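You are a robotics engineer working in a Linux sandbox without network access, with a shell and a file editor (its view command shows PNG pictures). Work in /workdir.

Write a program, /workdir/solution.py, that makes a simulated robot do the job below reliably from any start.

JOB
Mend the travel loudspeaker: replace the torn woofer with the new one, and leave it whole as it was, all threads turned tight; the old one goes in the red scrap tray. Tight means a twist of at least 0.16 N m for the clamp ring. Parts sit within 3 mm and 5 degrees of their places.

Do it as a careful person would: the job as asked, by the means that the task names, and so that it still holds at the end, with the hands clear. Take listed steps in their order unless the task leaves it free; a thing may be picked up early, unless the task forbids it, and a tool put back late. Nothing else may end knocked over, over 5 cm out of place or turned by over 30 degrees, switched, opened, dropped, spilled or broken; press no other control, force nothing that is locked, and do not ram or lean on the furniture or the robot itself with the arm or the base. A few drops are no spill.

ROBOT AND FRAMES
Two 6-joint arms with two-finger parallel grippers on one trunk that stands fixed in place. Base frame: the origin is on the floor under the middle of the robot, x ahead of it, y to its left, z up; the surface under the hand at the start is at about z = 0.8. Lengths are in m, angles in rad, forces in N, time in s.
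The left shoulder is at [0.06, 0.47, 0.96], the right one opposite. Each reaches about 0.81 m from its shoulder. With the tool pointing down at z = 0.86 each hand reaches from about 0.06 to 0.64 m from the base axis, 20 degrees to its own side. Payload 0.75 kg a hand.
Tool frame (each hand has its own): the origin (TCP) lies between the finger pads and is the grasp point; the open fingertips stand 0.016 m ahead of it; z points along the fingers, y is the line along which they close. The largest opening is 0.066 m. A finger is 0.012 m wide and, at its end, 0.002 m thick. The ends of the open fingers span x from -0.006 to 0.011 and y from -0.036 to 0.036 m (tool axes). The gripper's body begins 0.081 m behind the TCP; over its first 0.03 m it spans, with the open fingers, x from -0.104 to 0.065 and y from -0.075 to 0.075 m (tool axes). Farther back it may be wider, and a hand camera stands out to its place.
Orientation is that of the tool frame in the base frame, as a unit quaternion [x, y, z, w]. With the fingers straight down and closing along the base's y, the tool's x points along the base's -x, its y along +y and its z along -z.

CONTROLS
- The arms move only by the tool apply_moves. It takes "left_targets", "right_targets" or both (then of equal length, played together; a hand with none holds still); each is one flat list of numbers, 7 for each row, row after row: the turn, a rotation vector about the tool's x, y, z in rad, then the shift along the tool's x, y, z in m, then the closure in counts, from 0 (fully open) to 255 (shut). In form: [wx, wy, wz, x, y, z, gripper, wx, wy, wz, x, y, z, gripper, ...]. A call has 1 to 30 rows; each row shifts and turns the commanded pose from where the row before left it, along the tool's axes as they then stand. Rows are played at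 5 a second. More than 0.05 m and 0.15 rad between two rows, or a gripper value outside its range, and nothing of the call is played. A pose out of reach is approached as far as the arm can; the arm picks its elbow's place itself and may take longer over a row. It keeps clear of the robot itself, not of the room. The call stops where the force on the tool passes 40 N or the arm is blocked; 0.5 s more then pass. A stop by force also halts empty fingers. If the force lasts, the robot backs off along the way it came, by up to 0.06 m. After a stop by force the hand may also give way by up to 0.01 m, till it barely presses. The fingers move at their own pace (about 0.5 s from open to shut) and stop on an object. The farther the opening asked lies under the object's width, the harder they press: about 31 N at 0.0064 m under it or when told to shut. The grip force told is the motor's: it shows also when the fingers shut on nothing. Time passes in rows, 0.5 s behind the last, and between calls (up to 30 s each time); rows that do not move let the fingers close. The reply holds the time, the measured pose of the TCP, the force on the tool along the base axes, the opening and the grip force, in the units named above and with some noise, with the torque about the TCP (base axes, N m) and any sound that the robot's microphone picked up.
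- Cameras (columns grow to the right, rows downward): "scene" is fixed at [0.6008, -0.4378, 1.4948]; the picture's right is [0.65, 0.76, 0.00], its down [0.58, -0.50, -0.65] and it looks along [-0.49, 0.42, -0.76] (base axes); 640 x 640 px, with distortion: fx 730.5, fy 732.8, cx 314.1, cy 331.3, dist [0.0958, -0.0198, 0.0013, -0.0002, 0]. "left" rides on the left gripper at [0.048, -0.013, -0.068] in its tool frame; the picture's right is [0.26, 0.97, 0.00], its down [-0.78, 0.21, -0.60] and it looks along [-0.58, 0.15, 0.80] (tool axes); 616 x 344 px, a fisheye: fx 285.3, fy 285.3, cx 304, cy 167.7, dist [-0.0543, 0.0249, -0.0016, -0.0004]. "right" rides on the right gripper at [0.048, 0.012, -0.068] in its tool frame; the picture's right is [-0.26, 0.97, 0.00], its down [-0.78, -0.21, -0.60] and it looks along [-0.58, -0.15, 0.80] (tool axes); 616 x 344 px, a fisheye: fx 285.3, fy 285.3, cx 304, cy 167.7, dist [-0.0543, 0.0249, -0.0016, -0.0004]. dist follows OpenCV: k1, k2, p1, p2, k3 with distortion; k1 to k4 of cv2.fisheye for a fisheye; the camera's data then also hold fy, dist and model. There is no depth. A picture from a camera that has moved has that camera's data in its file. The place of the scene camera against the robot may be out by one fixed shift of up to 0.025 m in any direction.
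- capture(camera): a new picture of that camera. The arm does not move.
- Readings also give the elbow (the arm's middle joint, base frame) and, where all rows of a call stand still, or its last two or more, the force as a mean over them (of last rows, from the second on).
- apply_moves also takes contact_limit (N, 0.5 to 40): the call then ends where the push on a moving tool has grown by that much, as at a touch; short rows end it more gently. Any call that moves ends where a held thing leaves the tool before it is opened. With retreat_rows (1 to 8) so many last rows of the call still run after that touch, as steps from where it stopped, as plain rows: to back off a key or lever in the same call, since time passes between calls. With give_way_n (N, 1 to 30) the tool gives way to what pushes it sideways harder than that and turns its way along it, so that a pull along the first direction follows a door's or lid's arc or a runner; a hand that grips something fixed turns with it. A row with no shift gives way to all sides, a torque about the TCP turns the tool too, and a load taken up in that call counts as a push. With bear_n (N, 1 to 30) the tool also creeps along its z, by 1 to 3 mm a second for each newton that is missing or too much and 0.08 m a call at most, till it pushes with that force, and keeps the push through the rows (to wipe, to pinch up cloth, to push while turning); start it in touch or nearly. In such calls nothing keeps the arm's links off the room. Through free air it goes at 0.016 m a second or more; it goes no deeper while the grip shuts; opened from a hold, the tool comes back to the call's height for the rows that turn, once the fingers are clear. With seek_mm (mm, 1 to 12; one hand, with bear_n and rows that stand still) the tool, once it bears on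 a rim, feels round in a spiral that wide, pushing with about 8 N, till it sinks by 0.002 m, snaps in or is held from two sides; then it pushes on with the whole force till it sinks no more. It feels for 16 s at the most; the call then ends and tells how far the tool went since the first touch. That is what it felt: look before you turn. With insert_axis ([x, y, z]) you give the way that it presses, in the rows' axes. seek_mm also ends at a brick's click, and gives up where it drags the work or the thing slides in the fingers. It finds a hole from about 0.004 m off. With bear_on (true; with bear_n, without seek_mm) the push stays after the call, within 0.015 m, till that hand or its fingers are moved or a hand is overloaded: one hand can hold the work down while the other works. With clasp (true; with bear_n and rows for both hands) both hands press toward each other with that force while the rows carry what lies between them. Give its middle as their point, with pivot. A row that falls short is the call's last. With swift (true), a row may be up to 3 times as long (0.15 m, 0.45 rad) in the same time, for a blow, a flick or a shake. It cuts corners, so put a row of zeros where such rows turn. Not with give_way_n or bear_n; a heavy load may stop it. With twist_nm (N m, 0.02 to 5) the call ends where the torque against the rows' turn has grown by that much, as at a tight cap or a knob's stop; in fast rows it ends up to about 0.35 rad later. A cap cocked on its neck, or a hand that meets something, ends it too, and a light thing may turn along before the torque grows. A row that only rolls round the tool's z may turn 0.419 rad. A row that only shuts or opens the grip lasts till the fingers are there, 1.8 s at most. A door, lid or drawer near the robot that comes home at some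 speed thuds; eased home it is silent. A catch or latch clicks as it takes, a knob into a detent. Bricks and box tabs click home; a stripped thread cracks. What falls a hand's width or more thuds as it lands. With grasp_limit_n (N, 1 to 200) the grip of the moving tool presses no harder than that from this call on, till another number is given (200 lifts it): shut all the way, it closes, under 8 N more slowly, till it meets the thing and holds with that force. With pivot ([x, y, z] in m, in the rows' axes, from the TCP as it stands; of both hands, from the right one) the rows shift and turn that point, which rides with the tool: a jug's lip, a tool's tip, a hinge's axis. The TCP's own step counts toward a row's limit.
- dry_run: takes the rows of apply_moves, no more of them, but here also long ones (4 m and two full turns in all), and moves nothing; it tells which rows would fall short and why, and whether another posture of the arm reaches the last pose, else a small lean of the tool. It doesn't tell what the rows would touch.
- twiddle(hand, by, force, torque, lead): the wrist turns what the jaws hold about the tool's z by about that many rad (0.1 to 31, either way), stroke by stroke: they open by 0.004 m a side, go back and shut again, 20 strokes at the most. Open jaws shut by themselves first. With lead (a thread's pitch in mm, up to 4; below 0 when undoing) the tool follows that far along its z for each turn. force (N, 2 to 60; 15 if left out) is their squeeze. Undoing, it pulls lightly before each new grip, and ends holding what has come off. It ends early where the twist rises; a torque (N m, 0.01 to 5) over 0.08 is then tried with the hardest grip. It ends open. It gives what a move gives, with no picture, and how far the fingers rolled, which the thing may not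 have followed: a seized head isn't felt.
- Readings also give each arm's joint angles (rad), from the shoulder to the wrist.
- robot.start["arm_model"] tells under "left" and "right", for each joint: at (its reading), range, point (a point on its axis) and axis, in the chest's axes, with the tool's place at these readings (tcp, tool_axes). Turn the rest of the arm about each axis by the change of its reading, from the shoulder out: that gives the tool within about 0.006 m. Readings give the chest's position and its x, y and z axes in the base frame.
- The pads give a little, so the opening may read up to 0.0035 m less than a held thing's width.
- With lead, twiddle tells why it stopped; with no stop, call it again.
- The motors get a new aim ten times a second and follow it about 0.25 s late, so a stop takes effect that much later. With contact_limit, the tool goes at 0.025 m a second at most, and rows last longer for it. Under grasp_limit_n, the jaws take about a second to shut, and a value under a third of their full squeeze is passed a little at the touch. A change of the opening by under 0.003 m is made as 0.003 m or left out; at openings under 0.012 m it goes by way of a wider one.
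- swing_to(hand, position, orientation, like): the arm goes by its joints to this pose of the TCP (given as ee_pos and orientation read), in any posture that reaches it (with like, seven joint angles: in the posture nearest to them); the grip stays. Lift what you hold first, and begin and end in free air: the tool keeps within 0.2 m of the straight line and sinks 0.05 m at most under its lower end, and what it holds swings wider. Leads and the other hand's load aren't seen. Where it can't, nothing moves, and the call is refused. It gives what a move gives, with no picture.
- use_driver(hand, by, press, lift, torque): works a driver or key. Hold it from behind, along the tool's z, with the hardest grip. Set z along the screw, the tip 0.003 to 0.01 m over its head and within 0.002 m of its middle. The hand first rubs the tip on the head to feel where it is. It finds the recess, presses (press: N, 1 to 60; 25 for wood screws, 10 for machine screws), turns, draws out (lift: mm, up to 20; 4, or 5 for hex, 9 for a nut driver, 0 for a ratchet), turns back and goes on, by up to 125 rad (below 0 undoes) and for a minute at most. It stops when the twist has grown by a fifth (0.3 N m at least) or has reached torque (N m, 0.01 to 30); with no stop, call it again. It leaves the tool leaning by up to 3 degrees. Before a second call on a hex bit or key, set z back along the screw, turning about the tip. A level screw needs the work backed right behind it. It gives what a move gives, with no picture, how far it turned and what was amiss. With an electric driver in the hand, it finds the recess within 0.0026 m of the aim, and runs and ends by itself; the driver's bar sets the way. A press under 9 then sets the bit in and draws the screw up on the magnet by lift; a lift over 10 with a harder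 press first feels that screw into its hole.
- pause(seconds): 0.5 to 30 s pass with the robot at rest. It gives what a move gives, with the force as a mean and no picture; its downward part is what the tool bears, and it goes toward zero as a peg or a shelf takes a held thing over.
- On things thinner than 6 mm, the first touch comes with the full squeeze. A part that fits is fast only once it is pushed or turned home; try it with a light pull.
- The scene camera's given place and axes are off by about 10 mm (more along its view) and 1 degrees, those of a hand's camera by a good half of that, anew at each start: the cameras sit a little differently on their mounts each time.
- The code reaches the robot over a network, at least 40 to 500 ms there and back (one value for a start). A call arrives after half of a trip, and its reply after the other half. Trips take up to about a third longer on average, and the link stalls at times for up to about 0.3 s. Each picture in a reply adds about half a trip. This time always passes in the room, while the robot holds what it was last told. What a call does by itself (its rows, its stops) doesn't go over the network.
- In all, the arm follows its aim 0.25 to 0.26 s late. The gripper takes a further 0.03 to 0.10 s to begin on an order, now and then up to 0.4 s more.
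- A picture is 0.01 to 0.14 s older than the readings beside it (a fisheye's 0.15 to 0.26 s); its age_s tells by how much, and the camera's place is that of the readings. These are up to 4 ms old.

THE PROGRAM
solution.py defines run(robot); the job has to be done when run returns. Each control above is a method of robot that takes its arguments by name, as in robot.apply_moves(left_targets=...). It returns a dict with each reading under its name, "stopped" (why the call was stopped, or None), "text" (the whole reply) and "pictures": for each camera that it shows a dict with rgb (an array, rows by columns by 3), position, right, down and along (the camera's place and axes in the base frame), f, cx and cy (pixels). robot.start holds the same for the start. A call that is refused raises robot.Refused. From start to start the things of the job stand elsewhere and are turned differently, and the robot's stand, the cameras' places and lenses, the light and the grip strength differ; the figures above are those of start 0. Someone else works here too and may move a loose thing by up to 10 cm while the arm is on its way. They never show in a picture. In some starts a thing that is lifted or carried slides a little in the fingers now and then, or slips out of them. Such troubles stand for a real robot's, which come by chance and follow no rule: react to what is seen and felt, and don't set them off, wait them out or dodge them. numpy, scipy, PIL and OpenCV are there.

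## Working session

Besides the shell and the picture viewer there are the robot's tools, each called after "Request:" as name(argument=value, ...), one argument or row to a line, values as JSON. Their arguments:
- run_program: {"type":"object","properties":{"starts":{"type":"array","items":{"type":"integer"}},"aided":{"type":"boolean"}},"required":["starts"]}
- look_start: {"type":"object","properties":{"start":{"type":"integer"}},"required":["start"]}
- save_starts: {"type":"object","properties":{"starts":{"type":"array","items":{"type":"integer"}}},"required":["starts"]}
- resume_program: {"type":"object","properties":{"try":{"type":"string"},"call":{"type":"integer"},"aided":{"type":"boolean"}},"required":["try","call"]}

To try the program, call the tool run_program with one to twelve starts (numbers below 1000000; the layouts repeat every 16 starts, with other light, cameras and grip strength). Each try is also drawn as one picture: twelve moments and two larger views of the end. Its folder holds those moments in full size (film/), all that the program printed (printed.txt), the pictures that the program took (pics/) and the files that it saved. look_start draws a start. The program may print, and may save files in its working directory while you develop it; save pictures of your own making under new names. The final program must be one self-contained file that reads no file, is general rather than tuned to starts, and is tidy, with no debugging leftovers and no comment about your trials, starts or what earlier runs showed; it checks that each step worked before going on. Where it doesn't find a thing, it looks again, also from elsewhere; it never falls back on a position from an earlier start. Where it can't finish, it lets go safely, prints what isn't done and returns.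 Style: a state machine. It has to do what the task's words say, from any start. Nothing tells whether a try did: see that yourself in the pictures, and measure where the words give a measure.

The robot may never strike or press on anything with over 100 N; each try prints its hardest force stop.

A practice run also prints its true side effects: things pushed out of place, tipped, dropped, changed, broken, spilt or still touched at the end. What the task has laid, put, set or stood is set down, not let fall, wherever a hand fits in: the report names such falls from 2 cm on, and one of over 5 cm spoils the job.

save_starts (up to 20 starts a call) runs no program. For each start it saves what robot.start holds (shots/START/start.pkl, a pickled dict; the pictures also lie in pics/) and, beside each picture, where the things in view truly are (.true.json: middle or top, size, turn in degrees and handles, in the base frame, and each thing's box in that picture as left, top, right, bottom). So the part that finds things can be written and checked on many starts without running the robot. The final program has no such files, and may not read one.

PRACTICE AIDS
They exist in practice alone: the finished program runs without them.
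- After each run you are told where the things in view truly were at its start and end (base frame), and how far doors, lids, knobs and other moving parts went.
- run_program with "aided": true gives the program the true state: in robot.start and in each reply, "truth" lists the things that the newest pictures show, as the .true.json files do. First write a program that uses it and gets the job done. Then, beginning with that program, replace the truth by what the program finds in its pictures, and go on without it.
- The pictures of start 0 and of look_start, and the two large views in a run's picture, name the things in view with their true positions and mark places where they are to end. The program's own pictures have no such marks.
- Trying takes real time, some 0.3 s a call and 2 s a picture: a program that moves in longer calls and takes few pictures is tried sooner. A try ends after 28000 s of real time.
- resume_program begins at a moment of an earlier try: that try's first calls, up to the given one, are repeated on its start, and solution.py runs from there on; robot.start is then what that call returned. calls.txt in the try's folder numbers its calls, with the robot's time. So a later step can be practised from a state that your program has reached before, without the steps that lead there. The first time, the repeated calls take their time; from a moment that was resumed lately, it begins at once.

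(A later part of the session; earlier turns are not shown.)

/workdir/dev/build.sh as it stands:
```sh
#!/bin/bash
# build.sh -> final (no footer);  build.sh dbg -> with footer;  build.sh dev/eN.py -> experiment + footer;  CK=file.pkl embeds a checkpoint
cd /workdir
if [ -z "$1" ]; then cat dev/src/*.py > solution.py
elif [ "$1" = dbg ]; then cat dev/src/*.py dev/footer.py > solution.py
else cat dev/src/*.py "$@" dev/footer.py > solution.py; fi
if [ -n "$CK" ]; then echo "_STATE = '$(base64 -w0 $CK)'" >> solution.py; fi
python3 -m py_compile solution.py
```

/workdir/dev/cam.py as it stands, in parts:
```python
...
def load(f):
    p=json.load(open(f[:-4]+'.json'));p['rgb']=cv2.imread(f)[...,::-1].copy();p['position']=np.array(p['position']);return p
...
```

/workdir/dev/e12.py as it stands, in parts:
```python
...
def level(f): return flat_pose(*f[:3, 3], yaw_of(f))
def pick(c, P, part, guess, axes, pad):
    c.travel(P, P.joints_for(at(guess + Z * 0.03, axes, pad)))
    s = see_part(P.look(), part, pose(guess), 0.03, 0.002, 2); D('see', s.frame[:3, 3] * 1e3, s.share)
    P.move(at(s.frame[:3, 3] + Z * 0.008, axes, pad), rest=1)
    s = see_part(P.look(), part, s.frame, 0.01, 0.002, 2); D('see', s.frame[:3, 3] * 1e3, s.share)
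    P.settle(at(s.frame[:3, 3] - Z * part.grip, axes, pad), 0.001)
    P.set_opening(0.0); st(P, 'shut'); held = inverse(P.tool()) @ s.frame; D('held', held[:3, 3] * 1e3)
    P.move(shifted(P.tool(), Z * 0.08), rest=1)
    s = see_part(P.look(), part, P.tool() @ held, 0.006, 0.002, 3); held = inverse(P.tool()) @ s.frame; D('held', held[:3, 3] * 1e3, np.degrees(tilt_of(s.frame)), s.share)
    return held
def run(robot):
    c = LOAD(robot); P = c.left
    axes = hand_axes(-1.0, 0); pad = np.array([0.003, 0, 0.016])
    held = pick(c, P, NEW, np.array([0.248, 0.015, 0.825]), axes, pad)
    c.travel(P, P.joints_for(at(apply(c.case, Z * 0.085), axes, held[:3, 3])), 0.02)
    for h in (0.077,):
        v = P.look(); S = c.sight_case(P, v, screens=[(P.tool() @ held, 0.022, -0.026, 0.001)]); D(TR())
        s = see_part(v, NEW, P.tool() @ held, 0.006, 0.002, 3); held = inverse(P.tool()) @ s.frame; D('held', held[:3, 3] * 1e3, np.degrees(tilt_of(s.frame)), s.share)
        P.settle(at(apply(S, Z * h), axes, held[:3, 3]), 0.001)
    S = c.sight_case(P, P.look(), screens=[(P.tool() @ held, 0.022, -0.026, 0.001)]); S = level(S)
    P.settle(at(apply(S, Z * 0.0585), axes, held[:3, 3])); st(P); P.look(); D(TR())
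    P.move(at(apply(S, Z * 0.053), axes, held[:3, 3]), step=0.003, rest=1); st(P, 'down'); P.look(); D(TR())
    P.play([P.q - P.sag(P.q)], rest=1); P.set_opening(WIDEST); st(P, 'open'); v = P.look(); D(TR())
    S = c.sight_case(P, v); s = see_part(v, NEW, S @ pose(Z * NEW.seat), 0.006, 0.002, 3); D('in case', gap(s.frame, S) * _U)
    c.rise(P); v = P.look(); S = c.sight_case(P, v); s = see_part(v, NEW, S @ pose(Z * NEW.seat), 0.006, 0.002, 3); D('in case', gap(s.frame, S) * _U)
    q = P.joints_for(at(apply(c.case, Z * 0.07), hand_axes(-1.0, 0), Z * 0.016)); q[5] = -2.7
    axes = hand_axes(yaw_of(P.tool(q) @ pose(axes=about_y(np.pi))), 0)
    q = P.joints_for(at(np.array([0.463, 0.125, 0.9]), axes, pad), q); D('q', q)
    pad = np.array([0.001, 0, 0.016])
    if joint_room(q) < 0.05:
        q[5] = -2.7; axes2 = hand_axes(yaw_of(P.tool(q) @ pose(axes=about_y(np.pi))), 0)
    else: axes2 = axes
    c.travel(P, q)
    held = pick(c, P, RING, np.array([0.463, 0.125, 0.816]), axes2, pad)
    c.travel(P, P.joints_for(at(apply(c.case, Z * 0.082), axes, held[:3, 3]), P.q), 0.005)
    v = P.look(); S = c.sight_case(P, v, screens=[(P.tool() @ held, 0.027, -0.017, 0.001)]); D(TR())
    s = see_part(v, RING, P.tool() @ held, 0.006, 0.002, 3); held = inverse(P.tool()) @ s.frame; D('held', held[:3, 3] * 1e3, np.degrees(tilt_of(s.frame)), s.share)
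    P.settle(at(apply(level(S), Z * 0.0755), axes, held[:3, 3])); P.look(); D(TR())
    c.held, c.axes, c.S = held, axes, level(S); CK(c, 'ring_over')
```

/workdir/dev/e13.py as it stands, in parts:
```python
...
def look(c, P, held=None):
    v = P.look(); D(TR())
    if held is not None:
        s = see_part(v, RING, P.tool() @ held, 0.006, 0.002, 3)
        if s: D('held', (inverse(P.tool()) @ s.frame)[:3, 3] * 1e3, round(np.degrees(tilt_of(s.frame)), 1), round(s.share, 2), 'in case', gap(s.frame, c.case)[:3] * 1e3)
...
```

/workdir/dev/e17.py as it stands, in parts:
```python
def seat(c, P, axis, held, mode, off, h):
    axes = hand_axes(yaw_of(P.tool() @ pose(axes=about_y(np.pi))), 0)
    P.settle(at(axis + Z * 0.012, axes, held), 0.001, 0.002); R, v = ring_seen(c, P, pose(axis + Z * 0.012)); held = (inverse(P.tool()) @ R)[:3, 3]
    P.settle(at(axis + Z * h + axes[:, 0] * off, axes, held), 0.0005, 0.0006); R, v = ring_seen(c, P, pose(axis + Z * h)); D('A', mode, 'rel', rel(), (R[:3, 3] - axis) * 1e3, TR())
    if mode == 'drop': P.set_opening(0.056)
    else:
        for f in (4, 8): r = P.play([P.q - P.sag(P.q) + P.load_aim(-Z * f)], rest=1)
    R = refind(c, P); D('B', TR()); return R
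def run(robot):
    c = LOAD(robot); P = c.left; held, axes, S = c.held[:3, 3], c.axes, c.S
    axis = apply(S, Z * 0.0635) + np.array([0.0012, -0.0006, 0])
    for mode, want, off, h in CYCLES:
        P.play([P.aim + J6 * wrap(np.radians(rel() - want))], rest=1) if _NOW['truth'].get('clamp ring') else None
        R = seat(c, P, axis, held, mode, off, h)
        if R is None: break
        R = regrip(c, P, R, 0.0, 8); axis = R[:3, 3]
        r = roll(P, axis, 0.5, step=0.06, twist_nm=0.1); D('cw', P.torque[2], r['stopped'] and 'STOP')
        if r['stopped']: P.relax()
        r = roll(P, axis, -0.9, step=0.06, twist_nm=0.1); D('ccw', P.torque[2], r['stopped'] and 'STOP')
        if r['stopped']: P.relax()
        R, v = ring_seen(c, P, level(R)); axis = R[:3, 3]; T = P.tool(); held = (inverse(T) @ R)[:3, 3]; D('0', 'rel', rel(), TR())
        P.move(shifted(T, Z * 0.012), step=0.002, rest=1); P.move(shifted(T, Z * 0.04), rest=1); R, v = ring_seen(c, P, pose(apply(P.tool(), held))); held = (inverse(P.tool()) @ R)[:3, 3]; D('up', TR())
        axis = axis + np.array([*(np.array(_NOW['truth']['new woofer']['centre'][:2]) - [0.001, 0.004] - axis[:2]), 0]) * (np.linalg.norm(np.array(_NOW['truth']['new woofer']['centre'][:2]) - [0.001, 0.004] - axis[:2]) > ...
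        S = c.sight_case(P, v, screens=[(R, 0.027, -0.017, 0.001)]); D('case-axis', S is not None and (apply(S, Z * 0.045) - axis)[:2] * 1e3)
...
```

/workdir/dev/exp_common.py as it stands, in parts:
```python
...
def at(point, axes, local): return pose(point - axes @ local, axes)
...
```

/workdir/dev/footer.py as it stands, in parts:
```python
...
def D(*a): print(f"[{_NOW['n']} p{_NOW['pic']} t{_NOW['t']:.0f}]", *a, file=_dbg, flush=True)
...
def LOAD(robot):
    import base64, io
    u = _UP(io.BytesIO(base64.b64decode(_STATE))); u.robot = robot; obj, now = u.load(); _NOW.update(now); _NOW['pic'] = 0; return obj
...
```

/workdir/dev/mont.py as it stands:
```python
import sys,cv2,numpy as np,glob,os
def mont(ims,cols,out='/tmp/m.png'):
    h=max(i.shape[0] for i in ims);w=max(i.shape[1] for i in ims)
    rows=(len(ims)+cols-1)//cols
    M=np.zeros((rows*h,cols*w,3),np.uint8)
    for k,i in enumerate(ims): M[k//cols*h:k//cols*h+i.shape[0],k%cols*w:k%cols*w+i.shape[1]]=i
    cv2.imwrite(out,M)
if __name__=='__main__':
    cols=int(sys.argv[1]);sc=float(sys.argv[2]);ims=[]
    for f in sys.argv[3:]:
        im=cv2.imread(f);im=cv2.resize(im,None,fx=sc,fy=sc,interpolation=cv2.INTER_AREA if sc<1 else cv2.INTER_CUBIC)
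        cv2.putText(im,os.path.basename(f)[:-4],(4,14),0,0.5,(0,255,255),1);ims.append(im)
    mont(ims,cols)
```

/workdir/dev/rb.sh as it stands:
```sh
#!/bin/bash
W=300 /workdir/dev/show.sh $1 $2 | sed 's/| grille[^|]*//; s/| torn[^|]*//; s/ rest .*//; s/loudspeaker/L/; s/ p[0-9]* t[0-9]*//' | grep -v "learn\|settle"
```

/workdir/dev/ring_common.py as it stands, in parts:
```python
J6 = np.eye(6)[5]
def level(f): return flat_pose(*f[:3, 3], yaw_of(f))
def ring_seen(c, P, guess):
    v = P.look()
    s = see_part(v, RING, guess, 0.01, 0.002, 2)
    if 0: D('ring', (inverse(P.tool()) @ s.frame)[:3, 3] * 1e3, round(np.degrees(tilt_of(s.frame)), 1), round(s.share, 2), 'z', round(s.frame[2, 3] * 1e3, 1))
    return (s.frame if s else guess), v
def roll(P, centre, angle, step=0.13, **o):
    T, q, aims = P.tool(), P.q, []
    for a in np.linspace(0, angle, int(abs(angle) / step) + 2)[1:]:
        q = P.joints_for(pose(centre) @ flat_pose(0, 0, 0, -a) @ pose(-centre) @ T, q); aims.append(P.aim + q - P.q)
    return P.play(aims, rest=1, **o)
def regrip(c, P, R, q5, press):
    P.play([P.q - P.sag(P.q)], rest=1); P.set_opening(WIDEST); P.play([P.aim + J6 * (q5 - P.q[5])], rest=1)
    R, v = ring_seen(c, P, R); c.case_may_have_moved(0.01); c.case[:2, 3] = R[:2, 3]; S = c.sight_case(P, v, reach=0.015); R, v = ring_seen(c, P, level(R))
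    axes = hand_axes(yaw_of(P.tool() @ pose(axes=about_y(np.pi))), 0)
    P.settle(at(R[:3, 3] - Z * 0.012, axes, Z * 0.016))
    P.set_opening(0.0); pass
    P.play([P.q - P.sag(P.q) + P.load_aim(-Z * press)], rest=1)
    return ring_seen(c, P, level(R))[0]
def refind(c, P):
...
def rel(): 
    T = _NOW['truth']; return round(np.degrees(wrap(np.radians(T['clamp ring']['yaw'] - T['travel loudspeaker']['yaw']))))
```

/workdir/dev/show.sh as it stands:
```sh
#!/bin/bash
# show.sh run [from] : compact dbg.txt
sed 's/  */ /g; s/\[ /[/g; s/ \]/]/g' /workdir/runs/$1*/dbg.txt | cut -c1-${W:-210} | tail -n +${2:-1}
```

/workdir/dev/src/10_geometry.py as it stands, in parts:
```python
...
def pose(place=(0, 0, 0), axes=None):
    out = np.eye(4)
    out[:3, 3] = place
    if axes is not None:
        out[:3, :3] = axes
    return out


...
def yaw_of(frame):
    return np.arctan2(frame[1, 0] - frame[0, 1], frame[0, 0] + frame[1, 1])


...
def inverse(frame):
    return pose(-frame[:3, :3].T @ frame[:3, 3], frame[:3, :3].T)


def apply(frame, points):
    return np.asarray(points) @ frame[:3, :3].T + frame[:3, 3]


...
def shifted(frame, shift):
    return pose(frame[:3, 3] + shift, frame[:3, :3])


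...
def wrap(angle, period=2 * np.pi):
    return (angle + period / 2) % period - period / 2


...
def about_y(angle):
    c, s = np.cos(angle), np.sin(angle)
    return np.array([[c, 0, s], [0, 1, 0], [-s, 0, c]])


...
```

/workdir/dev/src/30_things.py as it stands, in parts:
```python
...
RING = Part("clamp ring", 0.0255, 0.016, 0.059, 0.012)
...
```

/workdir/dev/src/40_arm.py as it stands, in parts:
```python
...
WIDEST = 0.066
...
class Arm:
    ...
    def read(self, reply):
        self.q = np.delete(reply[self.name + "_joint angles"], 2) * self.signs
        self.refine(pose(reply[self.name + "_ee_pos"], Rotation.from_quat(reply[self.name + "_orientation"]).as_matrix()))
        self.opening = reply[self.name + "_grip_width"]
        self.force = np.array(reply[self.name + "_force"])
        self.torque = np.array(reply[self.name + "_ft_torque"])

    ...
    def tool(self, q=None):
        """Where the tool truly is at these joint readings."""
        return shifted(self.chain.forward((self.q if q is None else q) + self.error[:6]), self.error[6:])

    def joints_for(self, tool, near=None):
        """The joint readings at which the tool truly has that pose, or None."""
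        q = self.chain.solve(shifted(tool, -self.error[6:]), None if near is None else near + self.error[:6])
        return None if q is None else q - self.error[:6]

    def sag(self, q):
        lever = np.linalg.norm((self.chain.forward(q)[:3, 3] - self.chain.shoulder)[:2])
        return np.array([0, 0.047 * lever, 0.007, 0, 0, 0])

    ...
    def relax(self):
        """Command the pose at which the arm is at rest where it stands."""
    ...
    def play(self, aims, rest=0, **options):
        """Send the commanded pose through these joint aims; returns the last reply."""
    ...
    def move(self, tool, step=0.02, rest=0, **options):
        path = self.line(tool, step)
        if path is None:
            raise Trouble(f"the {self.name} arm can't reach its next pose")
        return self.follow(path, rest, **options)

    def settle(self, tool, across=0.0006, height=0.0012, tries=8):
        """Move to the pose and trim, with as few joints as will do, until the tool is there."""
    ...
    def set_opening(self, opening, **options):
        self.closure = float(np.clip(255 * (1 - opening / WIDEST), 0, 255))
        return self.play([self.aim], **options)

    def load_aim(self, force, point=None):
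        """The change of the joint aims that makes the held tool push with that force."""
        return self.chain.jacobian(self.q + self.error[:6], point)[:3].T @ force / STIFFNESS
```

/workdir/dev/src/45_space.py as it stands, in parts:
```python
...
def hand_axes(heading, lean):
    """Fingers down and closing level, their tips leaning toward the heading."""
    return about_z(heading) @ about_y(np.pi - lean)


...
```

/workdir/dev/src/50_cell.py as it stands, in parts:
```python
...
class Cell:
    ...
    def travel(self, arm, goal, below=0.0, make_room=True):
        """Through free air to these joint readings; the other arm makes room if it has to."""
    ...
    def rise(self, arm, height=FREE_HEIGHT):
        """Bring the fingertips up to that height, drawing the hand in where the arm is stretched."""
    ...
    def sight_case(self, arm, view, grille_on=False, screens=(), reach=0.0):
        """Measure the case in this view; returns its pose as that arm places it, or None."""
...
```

Request:
resume_program(
  try="runs/014_start12",
  call=301,
  aided=true,
)

```text
start 12: the program ran to its end; ended at 650 s after 216 calls; force stops 0; side effects: ts ring is still touched; picture: runs/020_start12/film.png
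truly, at the start (base frame, m): travel loudspeaker middle [0.349, -0.016, 0.824], turned -83.0 degrees; new woofer middle [0.248, 0.019, 0.812], turned 157.0 degrees; clamp ring middle [0.345, 0.015, 0.851], turned -83.0 degrees; round grille middle [0.345, 0.015, 0.852], turned -83.0 degrees; torn woofer middle [0.345, 0.015, 0.843], turned -83.0 degrees; red scrap tray top [0.34, 0.14, 0.804], turned -87.0 degrees; scrap tray middle [0.34, 0.14, 0.812], turned -87.0 degrees; index card middle [0.59, 0.165, 0.801], turned 0.0 degrees; rubber stamp middle [0.695, 0.135, 0.833], turned -90.0 degrees; fault note middle [0.66, 0.02, 0.802], turned -82.0 degrees; bottom cover middle [0.651, -0.1, 0.802], turned -88.0 degrees; ink pad middle [0.75, 0.195, 0.805], turned -90.0 degrees
truly, at the end (base frame, m): travel loudspeaker middle [0.35, -0.021, 0.824], turned -71.0 degrees; new woofer middle [0.34, 0.008, 0.843], turned -132.0 degrees; clamp ring middle [0.338, 0.007, 0.892], turned 121.0 degrees; round grille middle [0.452, 0.042, 0.81], turned -83.0 degrees; torn woofer middle [0.34, 0.144, 0.816], turned -77.0 degrees; red scrap tray top [0.34, 0.14, 0.804], turned -87.0 degrees; scrap tray middle [0.34, 0.14, 0.812], turned -87.0 degrees; index card middle [0.59, 0.165, 0.801], turned 0.0 degrees; bottom cover middle [0.651, -0.1, 0.802], turned -88.0 degrees; screw tray middle [0.6, -0.405, 0.804], turned -90.0 degrees; battery link middle [0.624, -0.439, 0.804], turned -82.0 degrees; board screw middle [0.614, -0.378, 0.805], turned -50.0 degrees; board screw middle [0.614, -0.359, 0.805], turned -90.0 degrees; board screw middle [0.63, -0.382, 0.805], turned 30.0 degrees; board screw middle [0.63, -0.363, 0.805], turned -10.0 degrees; rubber stamp middle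 [0.695, 0.135, 0.833], turned -90.0 degrees
```

```bash
cd /workdir; dev/rb.sh 020
```

```text
[315] A drop rel 61 [0. 0. 3.] L [352 -11 824] y-76 t0 | ring [343 18 860] y-15 t0 | new [344 18 843] y156 t0
[318] B L [351 -11 824] y-76 t0 | ring [344 19 856] y-16 t0 | new [344 18 843] y156 t0
[328] cw 0.08 None
[329] ccw -0.01 None
[330] 0 rel 84 L [355 -13 824] y-70 t0 | ring [344 16 856] y14 t0 | new [345 16 843] y-164 t0
[333] up L [355 -13 824] y-70 t0 | ring [344 17 892] y14 t1 | new [345 16 843] y-164 t0
[333] case-axis [-0.2 -0.4]
[339] A drop rel 20 [-0.8 -0.4 3.3] L [355 -13 824] y-70 t0 | ring [344 16 859] y-50 t1 | new [345 16 843] y-164 t0
[342] B L [355 -13 824] y-70 t0 | ring [345 16 856] y-50 t0 | new [345 16 843] y-164 t0
[358] cw 0.1 None
[359] ccw -0.04 None
[360] 0 rel 47 L [357 -18 824] y-71 t0 | ring [346 11 856] y-24 t0 | new [346 10 843] y-133 t0
[363] up L [357 -18 824] y-71 t0 | ring [345 11 890] y-24 t0 | new [346 10 843] y-133 t0
[363] case-axis [-0.5 -0.]
[380] A drop rel 0 [-2. -1.1 3.7] L [356 -19 824] y-71 t0 | ring [345 9 859] y-71 t3 | new [346 11 843] y-135 t0
[383] B L [355 -19 824] y-72 t0 | ring [346 11 856] y-71 t0 | new [346 10 844] y-135 t0
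[398] cw 0.03 None
[399] ccw -0.03 None
[400] 0 rel 22 L [355 -19 824] y-71 t0 | ring [345 11 856] y-49 t0 | new [345 11 843] y-135 t0
[403] up L [355 -19 824] y-71 t0 | ring [343 11 890] y-49 t0 | new [345 11 843] y-135 t0
[403] case-axis [0.1 -0.1]
[411] A drop rel 99 [-0.1 0.7 2.4] L [355 -19 824] y-71 t0 | ring [344 10 858] y28 t1 | new [345 10 843] y-135 t0
[414] B L [355 -19 824] y-71 t0 | ring [345 10 856] y28 t0 | new [345 11 843] y-135 t0
[427] cw 0.02 None
[428] ccw -0.05 None
[429] 0 rel 122 L [354 -19 824] y-71 t0 | ring [344 11 856] y51 t0 | new [344 11 843] y-135 t0
[432] up L [354 -19 824] y-71 t0 | ring [343 11 890] y51 t0 | new [344 11 844] y-135 t0
[432] case-axis [-0.3 -0.5]
[450] A drop rel 178 [-0.2 1.4 2.7] L [354 -19 824] y-71 t0 | ring [343 11 858] y107 t2 | new [344 10 843] y-136 t0
[453] B L [353 -20 824] y-71 t0 | ring [343 9 856] y103 t0 | new [342 9 843] y-132 t0
[471] cw 0.1 None
[472] ccw -0.05 None
[473] 0 rel -166 L [352 -20 824] y-70 t0 | ring [342 9 856] y124 t0 | new [342 9 843] y-131 t0
[476] up L [352 -20 824] y-70 t0 | ring [341 10 891] y125 t1 | new [342 9 843] y-131 t0
[476] case-axis [-0.4 -0.]
[493] A drop rel 169 [-2.2 -1. 4.4] L [350 -21 824] y-71 t0 | ring [341 8 860] y98 t4 | new [340 8 843] y-137 t0
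[496] B L [350 -21 824] y-71 t0 | ring [340 8 856] y98 t0 | new [340 8 843] y-137 t0
[512] cw 0.07 None
[513] ccw -0.05 None
[514] 0 rel -168 L [350 -21 824] y-71 t0 | ring [339 8 856] y121 t0 | new [340 8 843] y-132 t0
[517] up L [350 -21 824] y-71 t0 | ring [338 7 892] y121 t1 | new [340 8 843] y-132 t0
[517] case-axis [-0.1 0.]
```

```bash
cd /workdir; python3 - <<'EOF'
s=open('/workdir/dev/e17.py').read()
open('/workdir/dev/ring_common.py','a').write(s[:s.index('def run(')])
EOF
cat > dev/e18.py <<'EOF'
def line(P, R):
    T = _NOW['truth']; L = T['travel loudspeaker']
    return f"rel {rel()} z {R[2,3]*1e3:.1f} hand {P.tool()[2,3]*1e3:.1f} Tz {P.torque[2]} case {L['centre'][0]*1e3:.0f} {L['centre'][1]*1e3:.0f} {L['yaw']} woofer {T['new woofer']['yaw']-L['yaw']:.0f} t{T['clamp ring']['tilt']} w {P.opening*1e3:.1f}"
def run(robot):
    c = LOAD(robot); P = c.left; held, axes, S = c.held[:3, 3], c.axes, c.S
    axis = apply(S, Z * 0.0635) + np.array([0.0012, -0.0006, 0])
    P.play([P.aim + J6 * wrap(np.radians(rel() - 100))], rest=1)
    R = seat(c, P, axis, held, 'drop', 0, 0.003)
    for k in range(2):
        R = regrip(c, P, R, -2.85, 8); D(line(P, R))
        for i in range(14):
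            r = roll(P, R[:3, 3], 0.4, step=0.1, twist_nm=0.12); R, v = ring_seen(c, P, level(R)); D(line(P, R))
            if r['stopped']: P.relax(); P.play([P.q - P.sag(P.q) + P.load_aim(-Z * 8)], rest=1)
EOF
CK=runs/014_start12/ck_0301_ring_over.pkl dev/build.sh dev/exp_common.py dev/ring_common.py dev/e18.py
```

```text
(no output)
```

Request:
resume_program(
  try="runs/014_start12",
  call=301,
  aided=true,
)

```text
start 12: the program ran to its end; ended at 494 s after 87 calls; force stops 0; side effects: ts ring is still touched; picture: runs/021_start12/film.png
truly, at the start (base frame, m): travel loudspeaker middle [0.349, -0.016, 0.824], turned -83.0 degrees; new woofer middle [0.248, 0.019, 0.812], turned 157.0 degrees; clamp ring middle [0.345, 0.015, 0.851], turned -83.0 degrees; round grille middle [0.345, 0.015, 0.852], turned -83.0 degrees; torn woofer middle [0.345, 0.015, 0.843], turned -83.0 degrees; red scrap tray top [0.34, 0.14, 0.804], turned -87.0 degrees; scrap tray middle [0.34, 0.14, 0.812], turned -87.0 degrees; index card middle [0.59, 0.165, 0.801], turned 0.0 degrees; rubber stamp middle [0.695, 0.135, 0.833], turned -90.0 degrees; fault note middle [0.66, 0.02, 0.802], turned -82.0 degrees; bottom cover middle [0.651, -0.1, 0.802], turned -88.0 degrees; ink pad middle [0.75, 0.195, 0.805], turned -90.0 degrees
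truly, at the end (base frame, m): travel loudspeaker middle [0.348, -0.017, 0.824], turned -75.0 degrees; new woofer middle [0.341, 0.013, 0.843], turned -137.0 degrees; clamp ring middle [0.34, 0.013, 0.853], turned 107.0 degrees; round grille middle [0.452, 0.042, 0.81], turned -83.0 degrees; torn woofer middle [0.34, 0.144, 0.816], turned -77.0 degrees; red scrap tray top [0.34, 0.14, 0.804], turned -87.0 degrees; scrap tray middle [0.34, 0.14, 0.812], turned -87.0 degrees; index card middle [0.59, 0.165, 0.801], turned 0.0 degrees; bottom cover middle [0.651, -0.1, 0.802], turned -88.0 degrees; screw tray middle [0.6, -0.405, 0.804], turned -90.0 degrees; battery link middle [0.624, -0.439, 0.804], turned -82.0 degrees; board screw middle [0.614, -0.378, 0.805], turned -50.0 degrees; board screw middle [0.614, -0.359, 0.805], turned -90.0 degrees; board screw middle [0.63, -0.382, 0.805], turned 30.0 degrees; board screw middle [0.63, -0.363, 0.805], turned -10.0 degrees; right-channel speaker middle [0.702, -0.392, 0.805], turned -90.0 degrees
```

```bash
cd /workdir; dev/rb.sh 021
```

```text
[307] A drop rel 99 [-0.7 -0.3 1.5] L [349 -13 825] y-78 t1 | ring [343 18 857] y21 t1 | new [343 17 847] y136 t2
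[310] B L [347 -15 824] y-75 t0 | ring [339 15 856] y21 t0 | new [339 14 843] y-137 t0
[322] rel 101 z 863.1 hand 867.7 Tz -0.04 case 347 -16 -74.0 woofer -62 t0 w 49.1
[324] rel 78 z 863.3 hand 867.7 Tz 0.08 case 347 -16 -74.0 woofer -63 t0 w 49.1
[326] rel 55 z 863.2 hand 867.6 Tz 0.08 case 347 -16 -74.0 woofer -63 t0 w 49.1
[328] rel 32 z 862.8 hand 867.4 Tz 0.06 case 347 -16 -74.0 woofer -63 t0 w 49.1
[330] rel 10 z 862.4 hand 867.1 Tz 0.04 case 347 -16 -74.0 woofer -63 t0 w 49.1
[332] rel -13 z 862.1 hand 867.1 Tz 0.06 case 347 -16 -74.0 woofer -63 t0 w 49.1
[334] rel -36 z 862.1 hand 866.8 Tz 0.03 case 347 -16 -74.0 woofer -63 t0 w 49.1
[336] rel -58 z 861.7 hand 866.8 Tz 0.02 case 347 -16 -75.0 woofer -62 t0 w 49.1
[338] rel -81 z 861.8 hand 867.0 Tz 0.05 case 347 -16 -75.0 woofer -62 t0 w 49.1
[340] rel -104 z 861.7 hand 866.5 Tz 0.04 case 347 -16 -75.0 woofer -62 t0 w 49.1
[342] rel -127 z 862.2 hand 866.5 Tz 0.06 case 347 -16 -75.0 woofer -62 t0 w 49.1
[344] rel -150 z 861.9 hand 866.3 Tz 0.01 case 347 -16 -75.0 woofer -62 t0 w 49.1
[346] rel -173 z 861.8 hand 866.3 Tz 0.06 case 347 -16 -75.0 woofer -62 t0 w 49.1
[348] rel 164 z 861.4 hand 866.2 Tz 0.06 case 347 -16 -75.0 woofer -62 t0 w 49.1
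[350] rel 141 z 861.1 hand 866.1 Tz 0.05 case 347 -16 -75.0 woofer -62 t0 w 49.1
[360] rel 141 z 861.7 hand 865.6 Tz -0.01 case 348 -17 -74.0 woofer -63 t0 w 50.1
[362] rel 118 z 861.9 hand 865.4 Tz 0.05 case 348 -17 -74.0 woofer -63 t0 w 50.1
[364] rel 95 z 861.7 hand 865.1 Tz 0.03 case 348 -17 -74.0 woofer -63 t0 w 50.1
[366] rel 73 z 861.5 hand 865.2 Tz 0.05 case 348 -17 -74.0 woofer -63 t0 w 50.1
[368] rel 50 z 861.0 hand 865.0 Tz 0.05 case 348 -17 -74.0 woofer -63 t0 w 50.1
[370] rel 28 z 860.7 hand 864.9 Tz 0.05 case 348 -17 -75.0 woofer -62 t0 w 50.1
[372] rel 5 z 860.6 hand 864.8 Tz 0.03 case 348 -17 -75.0 woofer -62 t0 w 50.1
[374] rel -18 z 860.6 hand 864.8 Tz 0.06 case 348 -17 -75.0 woofer -62 t0 w 50.1
[376] rel -41 z 860.6 hand 864.7 Tz 0.04 case 348 -17 -75.0 woofer -62 t0 w 50.1
[378] rel -64 z 860.6 hand 864.5 Tz 0.02 case 348 -17 -75.0 woofer -62 t0 w 50.1
[380] rel -86 z 861.2 hand 864.5 Tz 0.07 case 348 -17 -75.0 woofer -62 t0 w 50.1
[382] rel -109 z 860.9 hand 864.2 Tz 0.04 case 348 -16 -75.0 woofer -62 t0 w 50.1
[384] rel -132 z 860.4 hand 864.0 Tz 0.1 case 348 -16 -75.0 woofer -62 t0 w 50.1
[386] rel -155 z 860.4 hand 863.8 Tz 0.04 case 348 -16 -75.0 woofer -62 t0 w 50.1
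[388] rel -178 z 860.0 hand 863.7 Tz 0.06 case 348 -17 -75.0 woofer -62 t0 w 50.1
```

```bash
cd /workdir
cat > dev/e19.py <<'EOF'
def line(P):
    T = _NOW['truth']; L = T['travel loudspeaker']; r = T['clamp ring']; w = T['new woofer']
    return f"rel{rel()} ring {r['centre'][0]*1e3:.0f} {r['centre'][1]*1e3:.0f} {r['centre'][2]*1e3:.0f} t{r['tilt']} case {L['centre'][0]*1e3:.0f} {L['centre'][1]*1e3:.0f} {L['yaw']:.0f} w {w['centre'][2]*1e3:.0f} {w['yaw']-L['yaw']:.0f}"
def run(robot):
    c = LOAD(robot); P = c.left; held, axes, S = c.held[:3, 3], c.axes, c.S
    axis = apply(S, Z * 0.0635) + np.array([0.0012, -0.0006, 0])
    for mode, off, h in CYCLES:
        axes = hand_axes(yaw_of(P.tool() @ pose(axes=about_y(np.pi))), 0); off = axes @ [*off, 0] * 1e-3
        P.settle(at(axis + Z * 0.012, axes, held), 0.001, 0.002); R, v = ring_seen(c, P, pose(axis + Z * 0.012)); held = (inverse(P.tool()) @ R)[:3, 3]
        P.settle(at(axis + Z * h + off, axes, held), 0.0005, 0.0008); R, v = ring_seen(c, P, pose(axis + Z * h)); out = [f'{mode} {(R[:3, 3] - axis) @ axes * 1e3} ' + line(P)]
        if mode == 'drop': P.set_opening(WIDEST)
        else:
            P.play([P.aim], rest=3, grasp_limit_n=mode); P.look(); out.append('weak ' + line(P))
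            P.move(at(axis - Z * 0.001 + off, axes, held), step=0.002, rest=1); P.look(); out.append('down ' + line(P))
            P.set_opening(WIDEST, grasp_limit_n=200)
        R = refind(c, P); out.append('open ' + line(P))
        if R is None: D(*out); break
        R = regrip(c, P, R, np.random.uniform(-2, 1), 8); axis = R[:3, 3]; out.append('press ' + line(P))
        r = roll(P, axis, 1.0, step=0.1, twist_nm=0.1); P.look(); out.append(f"cw {P.torque[2]} {r['stopped'] and 'STOP'} " + line(P))
        if r['stopped']: P.relax()
        r = roll(P, axis, -1.3, step=0.1, twist_nm=0.1)
        if r['stopped']: P.relax()
        R, v = ring_seen(c, P, level(R)); axis = R[:3, 3]; T = P.tool(); held = (inverse(T) @ R)[:3, 3]; out.append(f"ccw {P.torque[2]} {r['stopped'] and 'STOP'} " + line(P))
        P.move(shifted(T, Z * 0.012), step=0.002, rest=1); P.move(shifted(T, Z * 0.04), rest=1); R, v = ring_seen(c, P, pose(apply(P.tool(), held))); held = (inverse(P.tool()) @ R)[:3, 3]; out.append('up ' + line(P))
        S = c.sight_case(P, v, screens=[(R, 0.027, -0.017, 0.001)])
        if S is not None: axis[:2] = apply(S, Z * 0.045)[:2]
        last = None; short = []
        for o in out:
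            i = o.index(' case'); short.append(o if o[i:] != last else o[:o.index(' rel')]); last = o[i:]
        D(' | '.join(short))
CYCLES = [('drop', (0, 0), 0.0065), ('drop', (-1.2, 0.5), 0.0065), ('drop', (0, 1.2), 0.0065), ('drop', (1.2, 0), 0.0065), (2, (0, 0), 0.0065), (2, (-1.2, 0.5), 0.0065), (2, (0, 1.2), 0.0065), (2, (1.2, 0), 0.0065)]
EOF
sed -i 's/W=300/W=${W:-300}/' dev/rb.sh
CK=runs/014_start12/ck_0301_ring_over.pkl dev/build.sh dev/exp_common.py dev/ring_common.py dev/e19.py
```

```text
(no output)
```

Request:
resume_program(
  try="runs/014_start12",
  call=301,
  aided=true,
)

```text
start 12: the program ran to its end; ended at 450 s after 44 calls; force stops 0; side effects: none; picture: runs/022_start12/film.png
truly, at the start (base frame, m): travel loudspeaker middle [0.349, -0.016, 0.824], turned -83.0 degrees; new woofer middle [0.248, 0.019, 0.812], turned 157.0 degrees; clamp ring middle [0.345, 0.015, 0.851], turned -83.0 degrees; round grille middle [0.345, 0.015, 0.852], turned -83.0 degrees; torn woofer middle [0.345, 0.015, 0.843], turned -83.0 degrees; red scrap tray top [0.34, 0.14, 0.804], turned -87.0 degrees; scrap tray middle [0.34, 0.14, 0.812], turned -87.0 degrees; index card middle [0.59, 0.165, 0.801], turned 0.0 degrees; rubber stamp middle [0.695, 0.135, 0.833], turned -90.0 degrees; fault note middle [0.66, 0.02, 0.802], turned -82.0 degrees; bottom cover middle [0.651, -0.1, 0.802], turned -88.0 degrees; ink pad middle [0.75, 0.195, 0.805], turned -90.0 degrees
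truly, at the end (base frame, m): travel loudspeaker middle [0.35, 0.013, 0.824], turned -102.0 degrees; new woofer middle [0.356, 0.044, 0.843], turned -177.0 degrees; clamp ring middle [0.357, 0.106, 0.825], turned 100.0 degrees; round grille middle [0.452, 0.042, 0.81], turned -83.0 degrees; torn woofer middle [0.34, 0.144, 0.817], turned -77.0 degrees; red scrap tray top [0.34, 0.14, 0.804], turned -87.0 degrees; scrap tray middle [0.34, 0.14, 0.812], turned -87.0 degrees; index card middle [0.59, 0.165, 0.801], turned 0.0 degrees; fault note middle [0.66, 0.02, 0.802], turned -82.0 degrees; bottom cover middle [0.651, -0.1, 0.802], turned -88.0 degrees; screw tray middle [0.6, -0.405, 0.804], turned -90.0 degrees; battery link middle [0.624, -0.439, 0.804], turned -82.0 degrees; board screw middle [0.614, -0.378, 0.805], turned -50.0 degrees; board screw middle [0.614, -0.359, 0.805], turned -90.0 degrees; board screw middle [0.63, -0.382, 0.805], turned 30.0 degrees; board screw middle [0.63, -0.363, 0.805], turned -10.0 degrees
```

```bash
cd /workdir; W=700 dev/show.sh 022 | grep -v "learn\|settle"
```

```text
[320 p6 t423] >> apply_moves ['stopped in row 1 (left hand): the held thing left the tool; the commanded pose is now the measured one']
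[329 p10 t435] drop [-1. 0. -7.] rel176 ring 344 18 863 t1 case 352 -11 -76 w 843 232 | open | press rel-158 ring 357 106 825 t35 case 350 13 -102 w 843 -66 | cw 0.0 None | ccw 0.01 None rel-158 ring 357 106 825 t35 case 350 13 -102 w 843 -75 | up
[345 p13 t450] drop [-0. 0. -6.5] rel-158 ring 357 106 825 t35 case 350 13 -102 w 843 -75 open rel-158 ring 357 106 825 t35 case 350 13 -102 w 843 -75
```

```bash
cd /workdir; python3 - <<'EOF'
import pickle,numpy as np
L,V=pickle.load(open('runs/022_start12/log.pkl','rb'))
n=301
for m,k,r in L[:22]:
    n+=1
    if m=='apply_moves':
        rows=np.array(k['left_targets']).reshape(-1,7)
        print(n,np.round(rows[:,:6].sum(0)*1e3,0), rows[-1,6], r['left_ee_pos'], r['left_force'], r['left_grip_width'], r['stopped'])
    else:
        T={t['name']:t for t in r.get('truth',[])}
        print(n,m,[(T[x]['centre'],T[x]['yaw'],T[x]['tilt']) for x in('clamp ring','new woofer') if x in T])
EOF
python3 dev/mont.py 3 0.75 $(ls runs/022_start12/pics/*_left.png | sed -n '2,8p' | tail -6)
```

```text
302 [-26. -31.  -5.  -4.   0.  12.] 255.0 [0.3444, 0.0267, 0.879] [-2.3, 3.9, -1.3] 0.0495 None
303 [19. 18.  4.  1.  0. -8.] 255.0 [0.3454, 0.0258, 0.8791] [2.4, -2.5, 0.4] 0.0495 None
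304 capture [([0.343, 0.018, 0.869], 100.0, 1), ([0.344, 0.018, 0.843], 156.0, 0)]
305 [-15. -10.  -4.   1.  -1.  13.] 255.0 [0.3462, 0.0237, 0.8744] [-2.3, 3.8, 0.1] 0.0495 None
306 [15.  2.  5. -1.  1. -7.] 255.0 [0.3461, 0.027, 0.8712] [2.1, -3.8, 0.7] 0.0495 None
307 [ 2.  6. -2.  2. -1. -2.] 255.0 [0.3461, 0.0271, 0.8719] [-1.8, 2.5, -0.6] 0.0495 None
308 [ 0.  0. -0. -0.  0.  1.] 255.0 [0.3466, 0.0263, 0.8726] [-0.5, 1.2, -0.8] 0.0495 None
309 capture [([0.344, 0.018, 0.863], 100.0, 1), ([0.344, 0.018, 0.843], 156.0, 0)]
310 [0. 0. 0. 0. 0. 0.] 0.0 [0.3467, 0.0262, 0.8728] [-0.9, 0.8, -0.1] 0.0655 None
311 capture [([0.344, 0.019, 0.856], 100.0, 0), ([0.344, 0.018, 0.843], 156.0, 0)]
312 capture [([0.344, 0.019, 0.856], 100.0, 0), ([0.344, 0.018, 0.843], 156.0, 0)]
313 [ 0. -4. -0. -2.  0. -1.] 0.0 [0.3467, 0.0263, 0.8729] [1.3, -3.5, -0.5] 0.0655 None
314 [0. 0. 0. 0. 0. 0.] 0.0 [0.3466, 0.0263, 0.8728] [1.9, -2.2, -0.4] 0.0655 None
315 [   0.    0. 3687.    0.    0.    0.] 0.0 [0.3459, 0.0277, 0.8711] [-1.2, 1.3, -1.0] 0.0655 None
316 capture [([0.344, 0.019, 0.856], 100.0, 0), ([0.344, 0.018, 0.843], 156.0, 0)]
317 capture [([0.344, 0.019, 0.856], 100.0, 0), ([0.344, 0.018, 0.843], 156.0, 0)]
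318 [18. -5. -8. -3.  1. 15.] 0.0 [0.3458, 0.0243, 0.8671] [-4.1, 4.4, -0.6] 0.0655 None
319 [-8. -7.  4. -0. -2. -9.] 0.0 [0.3452, 0.0246, 0.8672] [-0.6, 1.1, -0.9] 0.0655 None
320 [0. 0. 0. 0. 0. 0.] 255.0 [0.3423, 0.024, 0.8648] [0.1, 0.5, -0.2] 0.0 stopped in row 1 (left hand): the held thing left the tool; the commanded pose is now the measured one
321 [ 2.  2. -0.  0. -0.  2.] 255.0 [0.3422, 0.0239, 0.8649] [-1.6, 1.7, -0.1] 0.0 None
322 capture [([0.357, 0.106, 0.825], 100.0, 35), ([0.356, 0.043, 0.843], -168.0, 0)]
323 [   4.    8. 1000.    4.   -3.    0.] 255.0 [0.3418, 0.0259, 0.8622] [1.9, -6.5, 5.3] 0.0 None
```

View /tmp/m.png

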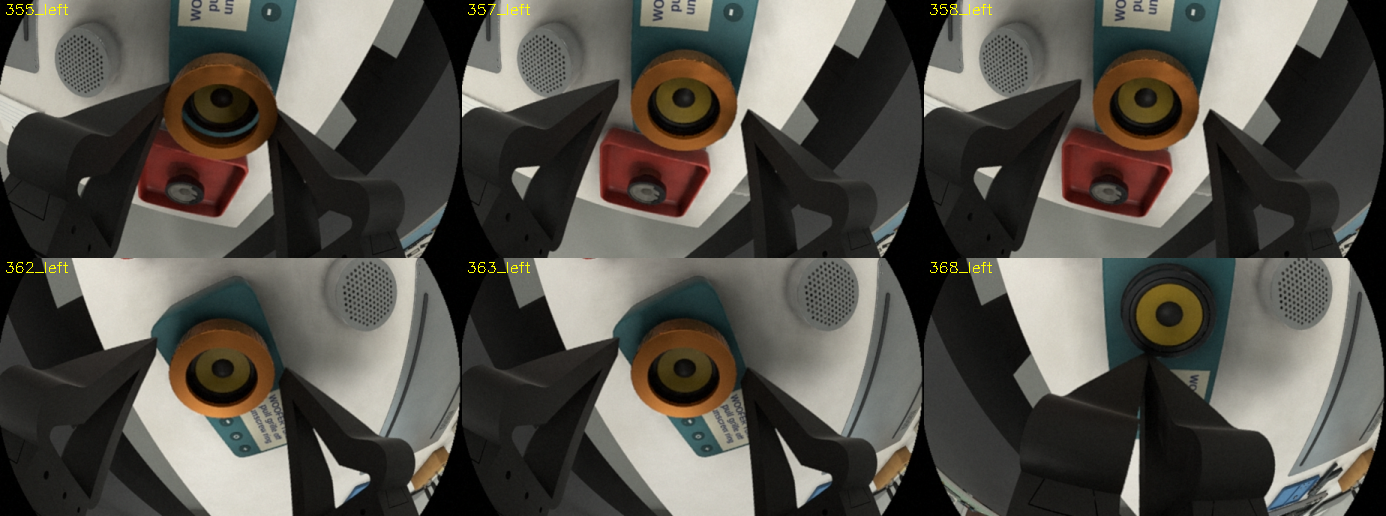

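```bash
cd /workdir
python3 - <<'EOF'
s=open('/workdir/dev/e19.py').read()
s=s.replace("    for mode, off, h in CYCLES:\n","    for mode, off, h, want in CYCLES:\n        P.look(); P.play([P.aim + J6 * wrap(np.radians(rel() - want))], rest=1)\n")
s=s.replace("            P.play([P.aim], rest=3, grasp_limit_n=mode); P.look(); out.append('weak ' + line(P))\n","            if mode < 100: P.play([P.aim], rest=3, grasp_limit_n=mode); P.look(); out.append('weak ' + line(P))\n")
s=s.replace("np.random.uniform(-2, 1)","-1.0").replace("(R[:3, 3] - axis) @ axes * 1e3","((R[:3, 3] - axis) @ axes * 1e3).round(1).tolist()")
s=s[:s.index('CYCLES = ')]
open('/workdir/dev/cycles.py','w').write(s)
EOF
echo "CYCLES = [(200, (-1.2, 0.5), 0.0065, 0), (200, (0, 0), 0.0065, 0), (200, (0, 1.2), 0.0065, 0), ('drop', (0, 0), 0.0065, 0), ('drop', (-1, 0.5), 0.0065, 0), (200, (1, 0), 0.0065, 0), (200, (0, 0), 0.0065, 90), (200, (0, 0), 0.0065, 90), (200, (0, 0), 0.0065, -90)]" > dev/e20.py
CK=runs/014_start12/ck_0301_ring_over.pkl dev/build.sh dev/exp_common.py dev/ring_common.py dev/cycles.py dev/e20.py
```

```text
(no output)
```

Request:
resume_program(
  try="runs/014_start12",
  call=301,
  aided=true,
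)

```text
start 12: the program ran to its end; ended at 459 s after 52 calls; force stops 1, the hardest at 40 N; side effects: none; picture: runs/023_start12/film.png
truly, at the start (base frame, m): travel loudspeaker middle [0.349, -0.016, 0.824], turned -83.0 degrees; new woofer middle [0.248, 0.019, 0.812], turned 157.0 degrees; clamp ring middle [0.345, 0.015, 0.851], turned -83.0 degrees; round grille middle [0.345, 0.015, 0.852], turned -83.0 degrees; torn woofer middle [0.345, 0.015, 0.843], turned -83.0 degrees; red scrap tray top [0.34, 0.14, 0.804], turned -87.0 degrees; scrap tray middle [0.34, 0.14, 0.812], turned -87.0 degrees; index card middle [0.59, 0.165, 0.801], turned 0.0 degrees; rubber stamp middle [0.695, 0.135, 0.833], turned -90.0 degrees; fault note middle [0.66, 0.02, 0.802], turned -82.0 degrees; bottom cover middle [0.651, -0.1, 0.802], turned -88.0 degrees; ink pad middle [0.75, 0.195, 0.805], turned -90.0 degrees
truly, at the end (base frame, m): travel loudspeaker middle [0.375, -0.015, 0.824], turned -85.0 degrees; new woofer middle [0.373, 0.016, 0.843], turned 107.0 degrees; clamp ring middle [0.374, 0.017, 0.853], turned -35.0 degrees; round grille middle [0.452, 0.042, 0.81], turned -83.0 degrees; torn woofer middle [0.34, 0.144, 0.816], turned -77.0 degrees; red scrap tray top [0.34, 0.14, 0.804], turned -87.0 degrees; scrap tray middle [0.34, 0.14, 0.812], turned -87.0 degrees; index card middle [0.59, 0.165, 0.801], turned 0.0 degrees; fault note middle [0.66, 0.02, 0.802], turned -82.0 degrees; bottom cover middle [0.651, -0.1, 0.802], turned -88.0 degrees; screw tray middle [0.6, -0.405, 0.804], turned -90.0 degrees; battery link middle [0.624, -0.439, 0.804], turned -82.0 degrees; board screw middle [0.614, -0.378, 0.805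], turned -50.0 degrees; board screw middle [0.614, -0.359, 0.805], turned -90.0 degrees; board screw middle [0.63, -0.382, 0.805], turned 30.0 degrees; rubber stamp middle [0.695, 0.135, 0.833], turned -90.0 degrees
```

```bash
cd /workdir; W=700 dev/show.sh 023 | grep -v "learn\|settle"
```

```text
[341 p12 t449] 200 [-1.9, -1.6, -7.7] rel0 ring 344 16 863 t0 case 352 -11 -76 w 843 232 | down | open | press rel0 ring 344 19 856 t0 case 351 -11 -76 w 843 232 | cw 0.02 None | ccw -0.02 None rel18 ring 344 19 856 t0 case 351 -11 -77 w 843 232 | up
[350 p15 t457] >> apply_moves ['stopped in row 6 (left hand): the force on the tool passed its limit at 40 N (the readings are from after the stop); the commanded pose is now the measured one']
[353 p17 t459] 200 [0.0, -0.2, -5.3] rel0 ring 344 19 861 t1 case 351 -11 -77 w 843 232 down rel50 ring 375 16 853 t7 case 375 -15 -85 w 843 192 open rel50 ring 374 17 853 t7 case 375 -15 -85 w 843 192
```

```bash
cd /workdir
python3 - <<'EOF'
s=open('/workdir/dev/e12.py').read()
pick=s[s.index('def pick'):s.index('def run(')]
cy=open('/workdir/dev/cycles.py').read()
cy=cy.replace("""held, axes, S = c.held[:3, 3], c.axes, c.S
    axis = apply(S, Z * 0.0635) + np.array([0.0012, -0.0006, 0])
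""","""pad = np.array([0.001, 0, 0.016])
    q = P.joints_for(at(apply(c.case, Z * 0.07), hand_axes(-1.0, 0), Z * 0.016)); q[5] = -2.7
    c.axes = axes = hand_axes(yaw_of(P.tool(q) @ pose(axes=about_y(np.pi))), 0)
    c.rise(P); c.travel(P, P.joints_for(at(np.array([0.463, 0.125, 0.9]), axes, pad), q))
    held = pick(c, P, RING, np.array([0.463, 0.125, 0.816]), axes, pad)
    c.travel(P, P.joints_for(at(apply(c.case, Z * 0.092), axes, held[:3, 3]), P.q), 0.005)
    S = c.sight_case(P, P.look(), screens=[(P.tool() @ held, 0.027, -0.017, 0.001)]); held = held[:3, 3]
    axis = apply(S, Z * 0.045) + Z * 0.0185
""").replace("w = T['new woofer']","w = T.get('new woofer', L)")
open('/workdir/dev/e21.py','w').write(pick+cy+"CYCLES = [(200, (0, 0), 0.0065, 176), (200, (-1.2, 0.5), 0.0065, 176), (200, (0, 1), 0.0065, 176), ('drop', (0, 0), 0.003, 176), (200, (0, 0), 0.0065, 0), (200, (1, 0), 0.0065, 0), (200, (0, 0), 0.0065, 176)]\n")
EOF
CK=runs/013_start12/ck_0249_empty.pkl dev/build.sh dev/exp_common.py dev/ring_common.py dev/e21.py
```

```text
(no output)
```

Request:
resume_program(
  try="runs/013_start12",
  call=249,
  aided=true,
)

```text
start 12: the program ran to its end; ended at 505 s after 143 calls; force stops 0; side effects: none; picture: runs/024_start12/film.png
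truly, at the start (base frame, m): travel loudspeaker middle [0.349, -0.016, 0.824], turned -83.0 degrees; new woofer middle [0.248, 0.019, 0.812], turned 157.0 degrees; clamp ring middle [0.345, 0.015, 0.851], turned -83.0 degrees; round grille middle [0.345, 0.015, 0.852], turned -83.0 degrees; torn woofer middle [0.345, 0.015, 0.843], turned -83.0 degrees; red scrap tray top [0.34, 0.14, 0.804], turned -87.0 degrees; scrap tray middle [0.34, 0.14, 0.812], turned -87.0 degrees; index card middle [0.59, 0.165, 0.801], turned 0.0 degrees; rubber stamp middle [0.695, 0.135, 0.833], turned -90.0 degrees; fault note middle [0.66, 0.02, 0.802], turned -82.0 degrees; bottom cover middle [0.651, -0.1, 0.802], turned -88.0 degrees; ink pad middle [0.75, 0.195, 0.805], turned -90.0 degrees
truly, at the end (base frame, m): travel loudspeaker middle [0.353, -0.011, 0.824], turned -77.0 degrees; new woofer middle [0.248, 0.019, 0.812], turned 157.0 degrees; clamp ring middle [0.345, 0.019, 0.85], turned 104.0 degrees; round grille middle [0.452, 0.042, 0.81], turned -83.0 degrees; torn woofer middle [0.34, 0.144, 0.816], turned -77.0 degrees; red scrap tray top [0.34, 0.14, 0.804], turned -87.0 degrees; scrap tray middle [0.34, 0.14, 0.812], turned -87.0 degrees; index card middle [0.59, 0.165, 0.801], turned 0.0 degrees; fault note middle [0.66, 0.02, 0.802], turned -82.0 degrees; bottom cover middle [0.651, -0.1, 0.802], turned -88.0 degrees; screw tray middle [0.6, -0.405, 0.804], turned -90.0 degrees; battery link middle [0.624, -0.439, 0.804], turned -82.0 degrees; board screw middle [0.614, -0.378, 0.805], turned -50.0 degrees; board screw middle [0.614, -0.359, 0.805], turned -90.0 degrees; rubber stamp middle [0.695, 0.135, 0.833], turned -90.0 degrees; board screw middle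 [0.63, -0.382, 0.805], turned 30.0 degrees
```

```bash
cd /workdir; W=700 dev/show.sh 024 | grep -v "learn\|settle" | tail -n +5
```

```text
[263 p3 t369] held [2.9 -0.1 3.7] 2.0084539897284452 0.88
[302 p16 t412] 200 [-0.0, 0.0, -6.5] rel175 ring 342 21 864 t0 case 351 -11 -76 w 812 233 | down | open | press rel176 ring 344 18 856 t0 case 351 -12 -76 w 812 233 | cw 0.05 None | ccw -0.01 None | up
[343 p28 t456] 200 [-1.8, -0.2, -7.9] rel176 ring 345 18 863 t1 case 351 -12 -76 w 812 233 | down rel176 ring 346 18 856 t0 case 353 -12 -76 w 812 233 | open | press rel176 ring 346 17 856 t0 case 353 -13 -76 w 812 233 | cw 0.05 None rel119 ring 345 17 855 t0 case 352 -13 -76 w 812 233 | ccw -0.02 None | up
[375 p40 t490] 200 [0.1, 1.1, -5.9] rel177 ring 346 18 860 t1 case 352 -13 -76 w 812 233 | down rel177 ring 346 18 856 t0 case 353 -12 -76 w 812 233 | open | press rel177 ring 346 18 856 t0 case 354 -12 -76 w 812 233 | cw 0.08 None | ccw 0.02 None | up
[392 p44 t505] drop [-0.7, -0.6, -3.8] rel178 ring 347 18 859 t1 case 353 -11 -77 w 812 234 open rel-179 ring 345 19 850 t0 case 353 -11 -77 w 812 234
```

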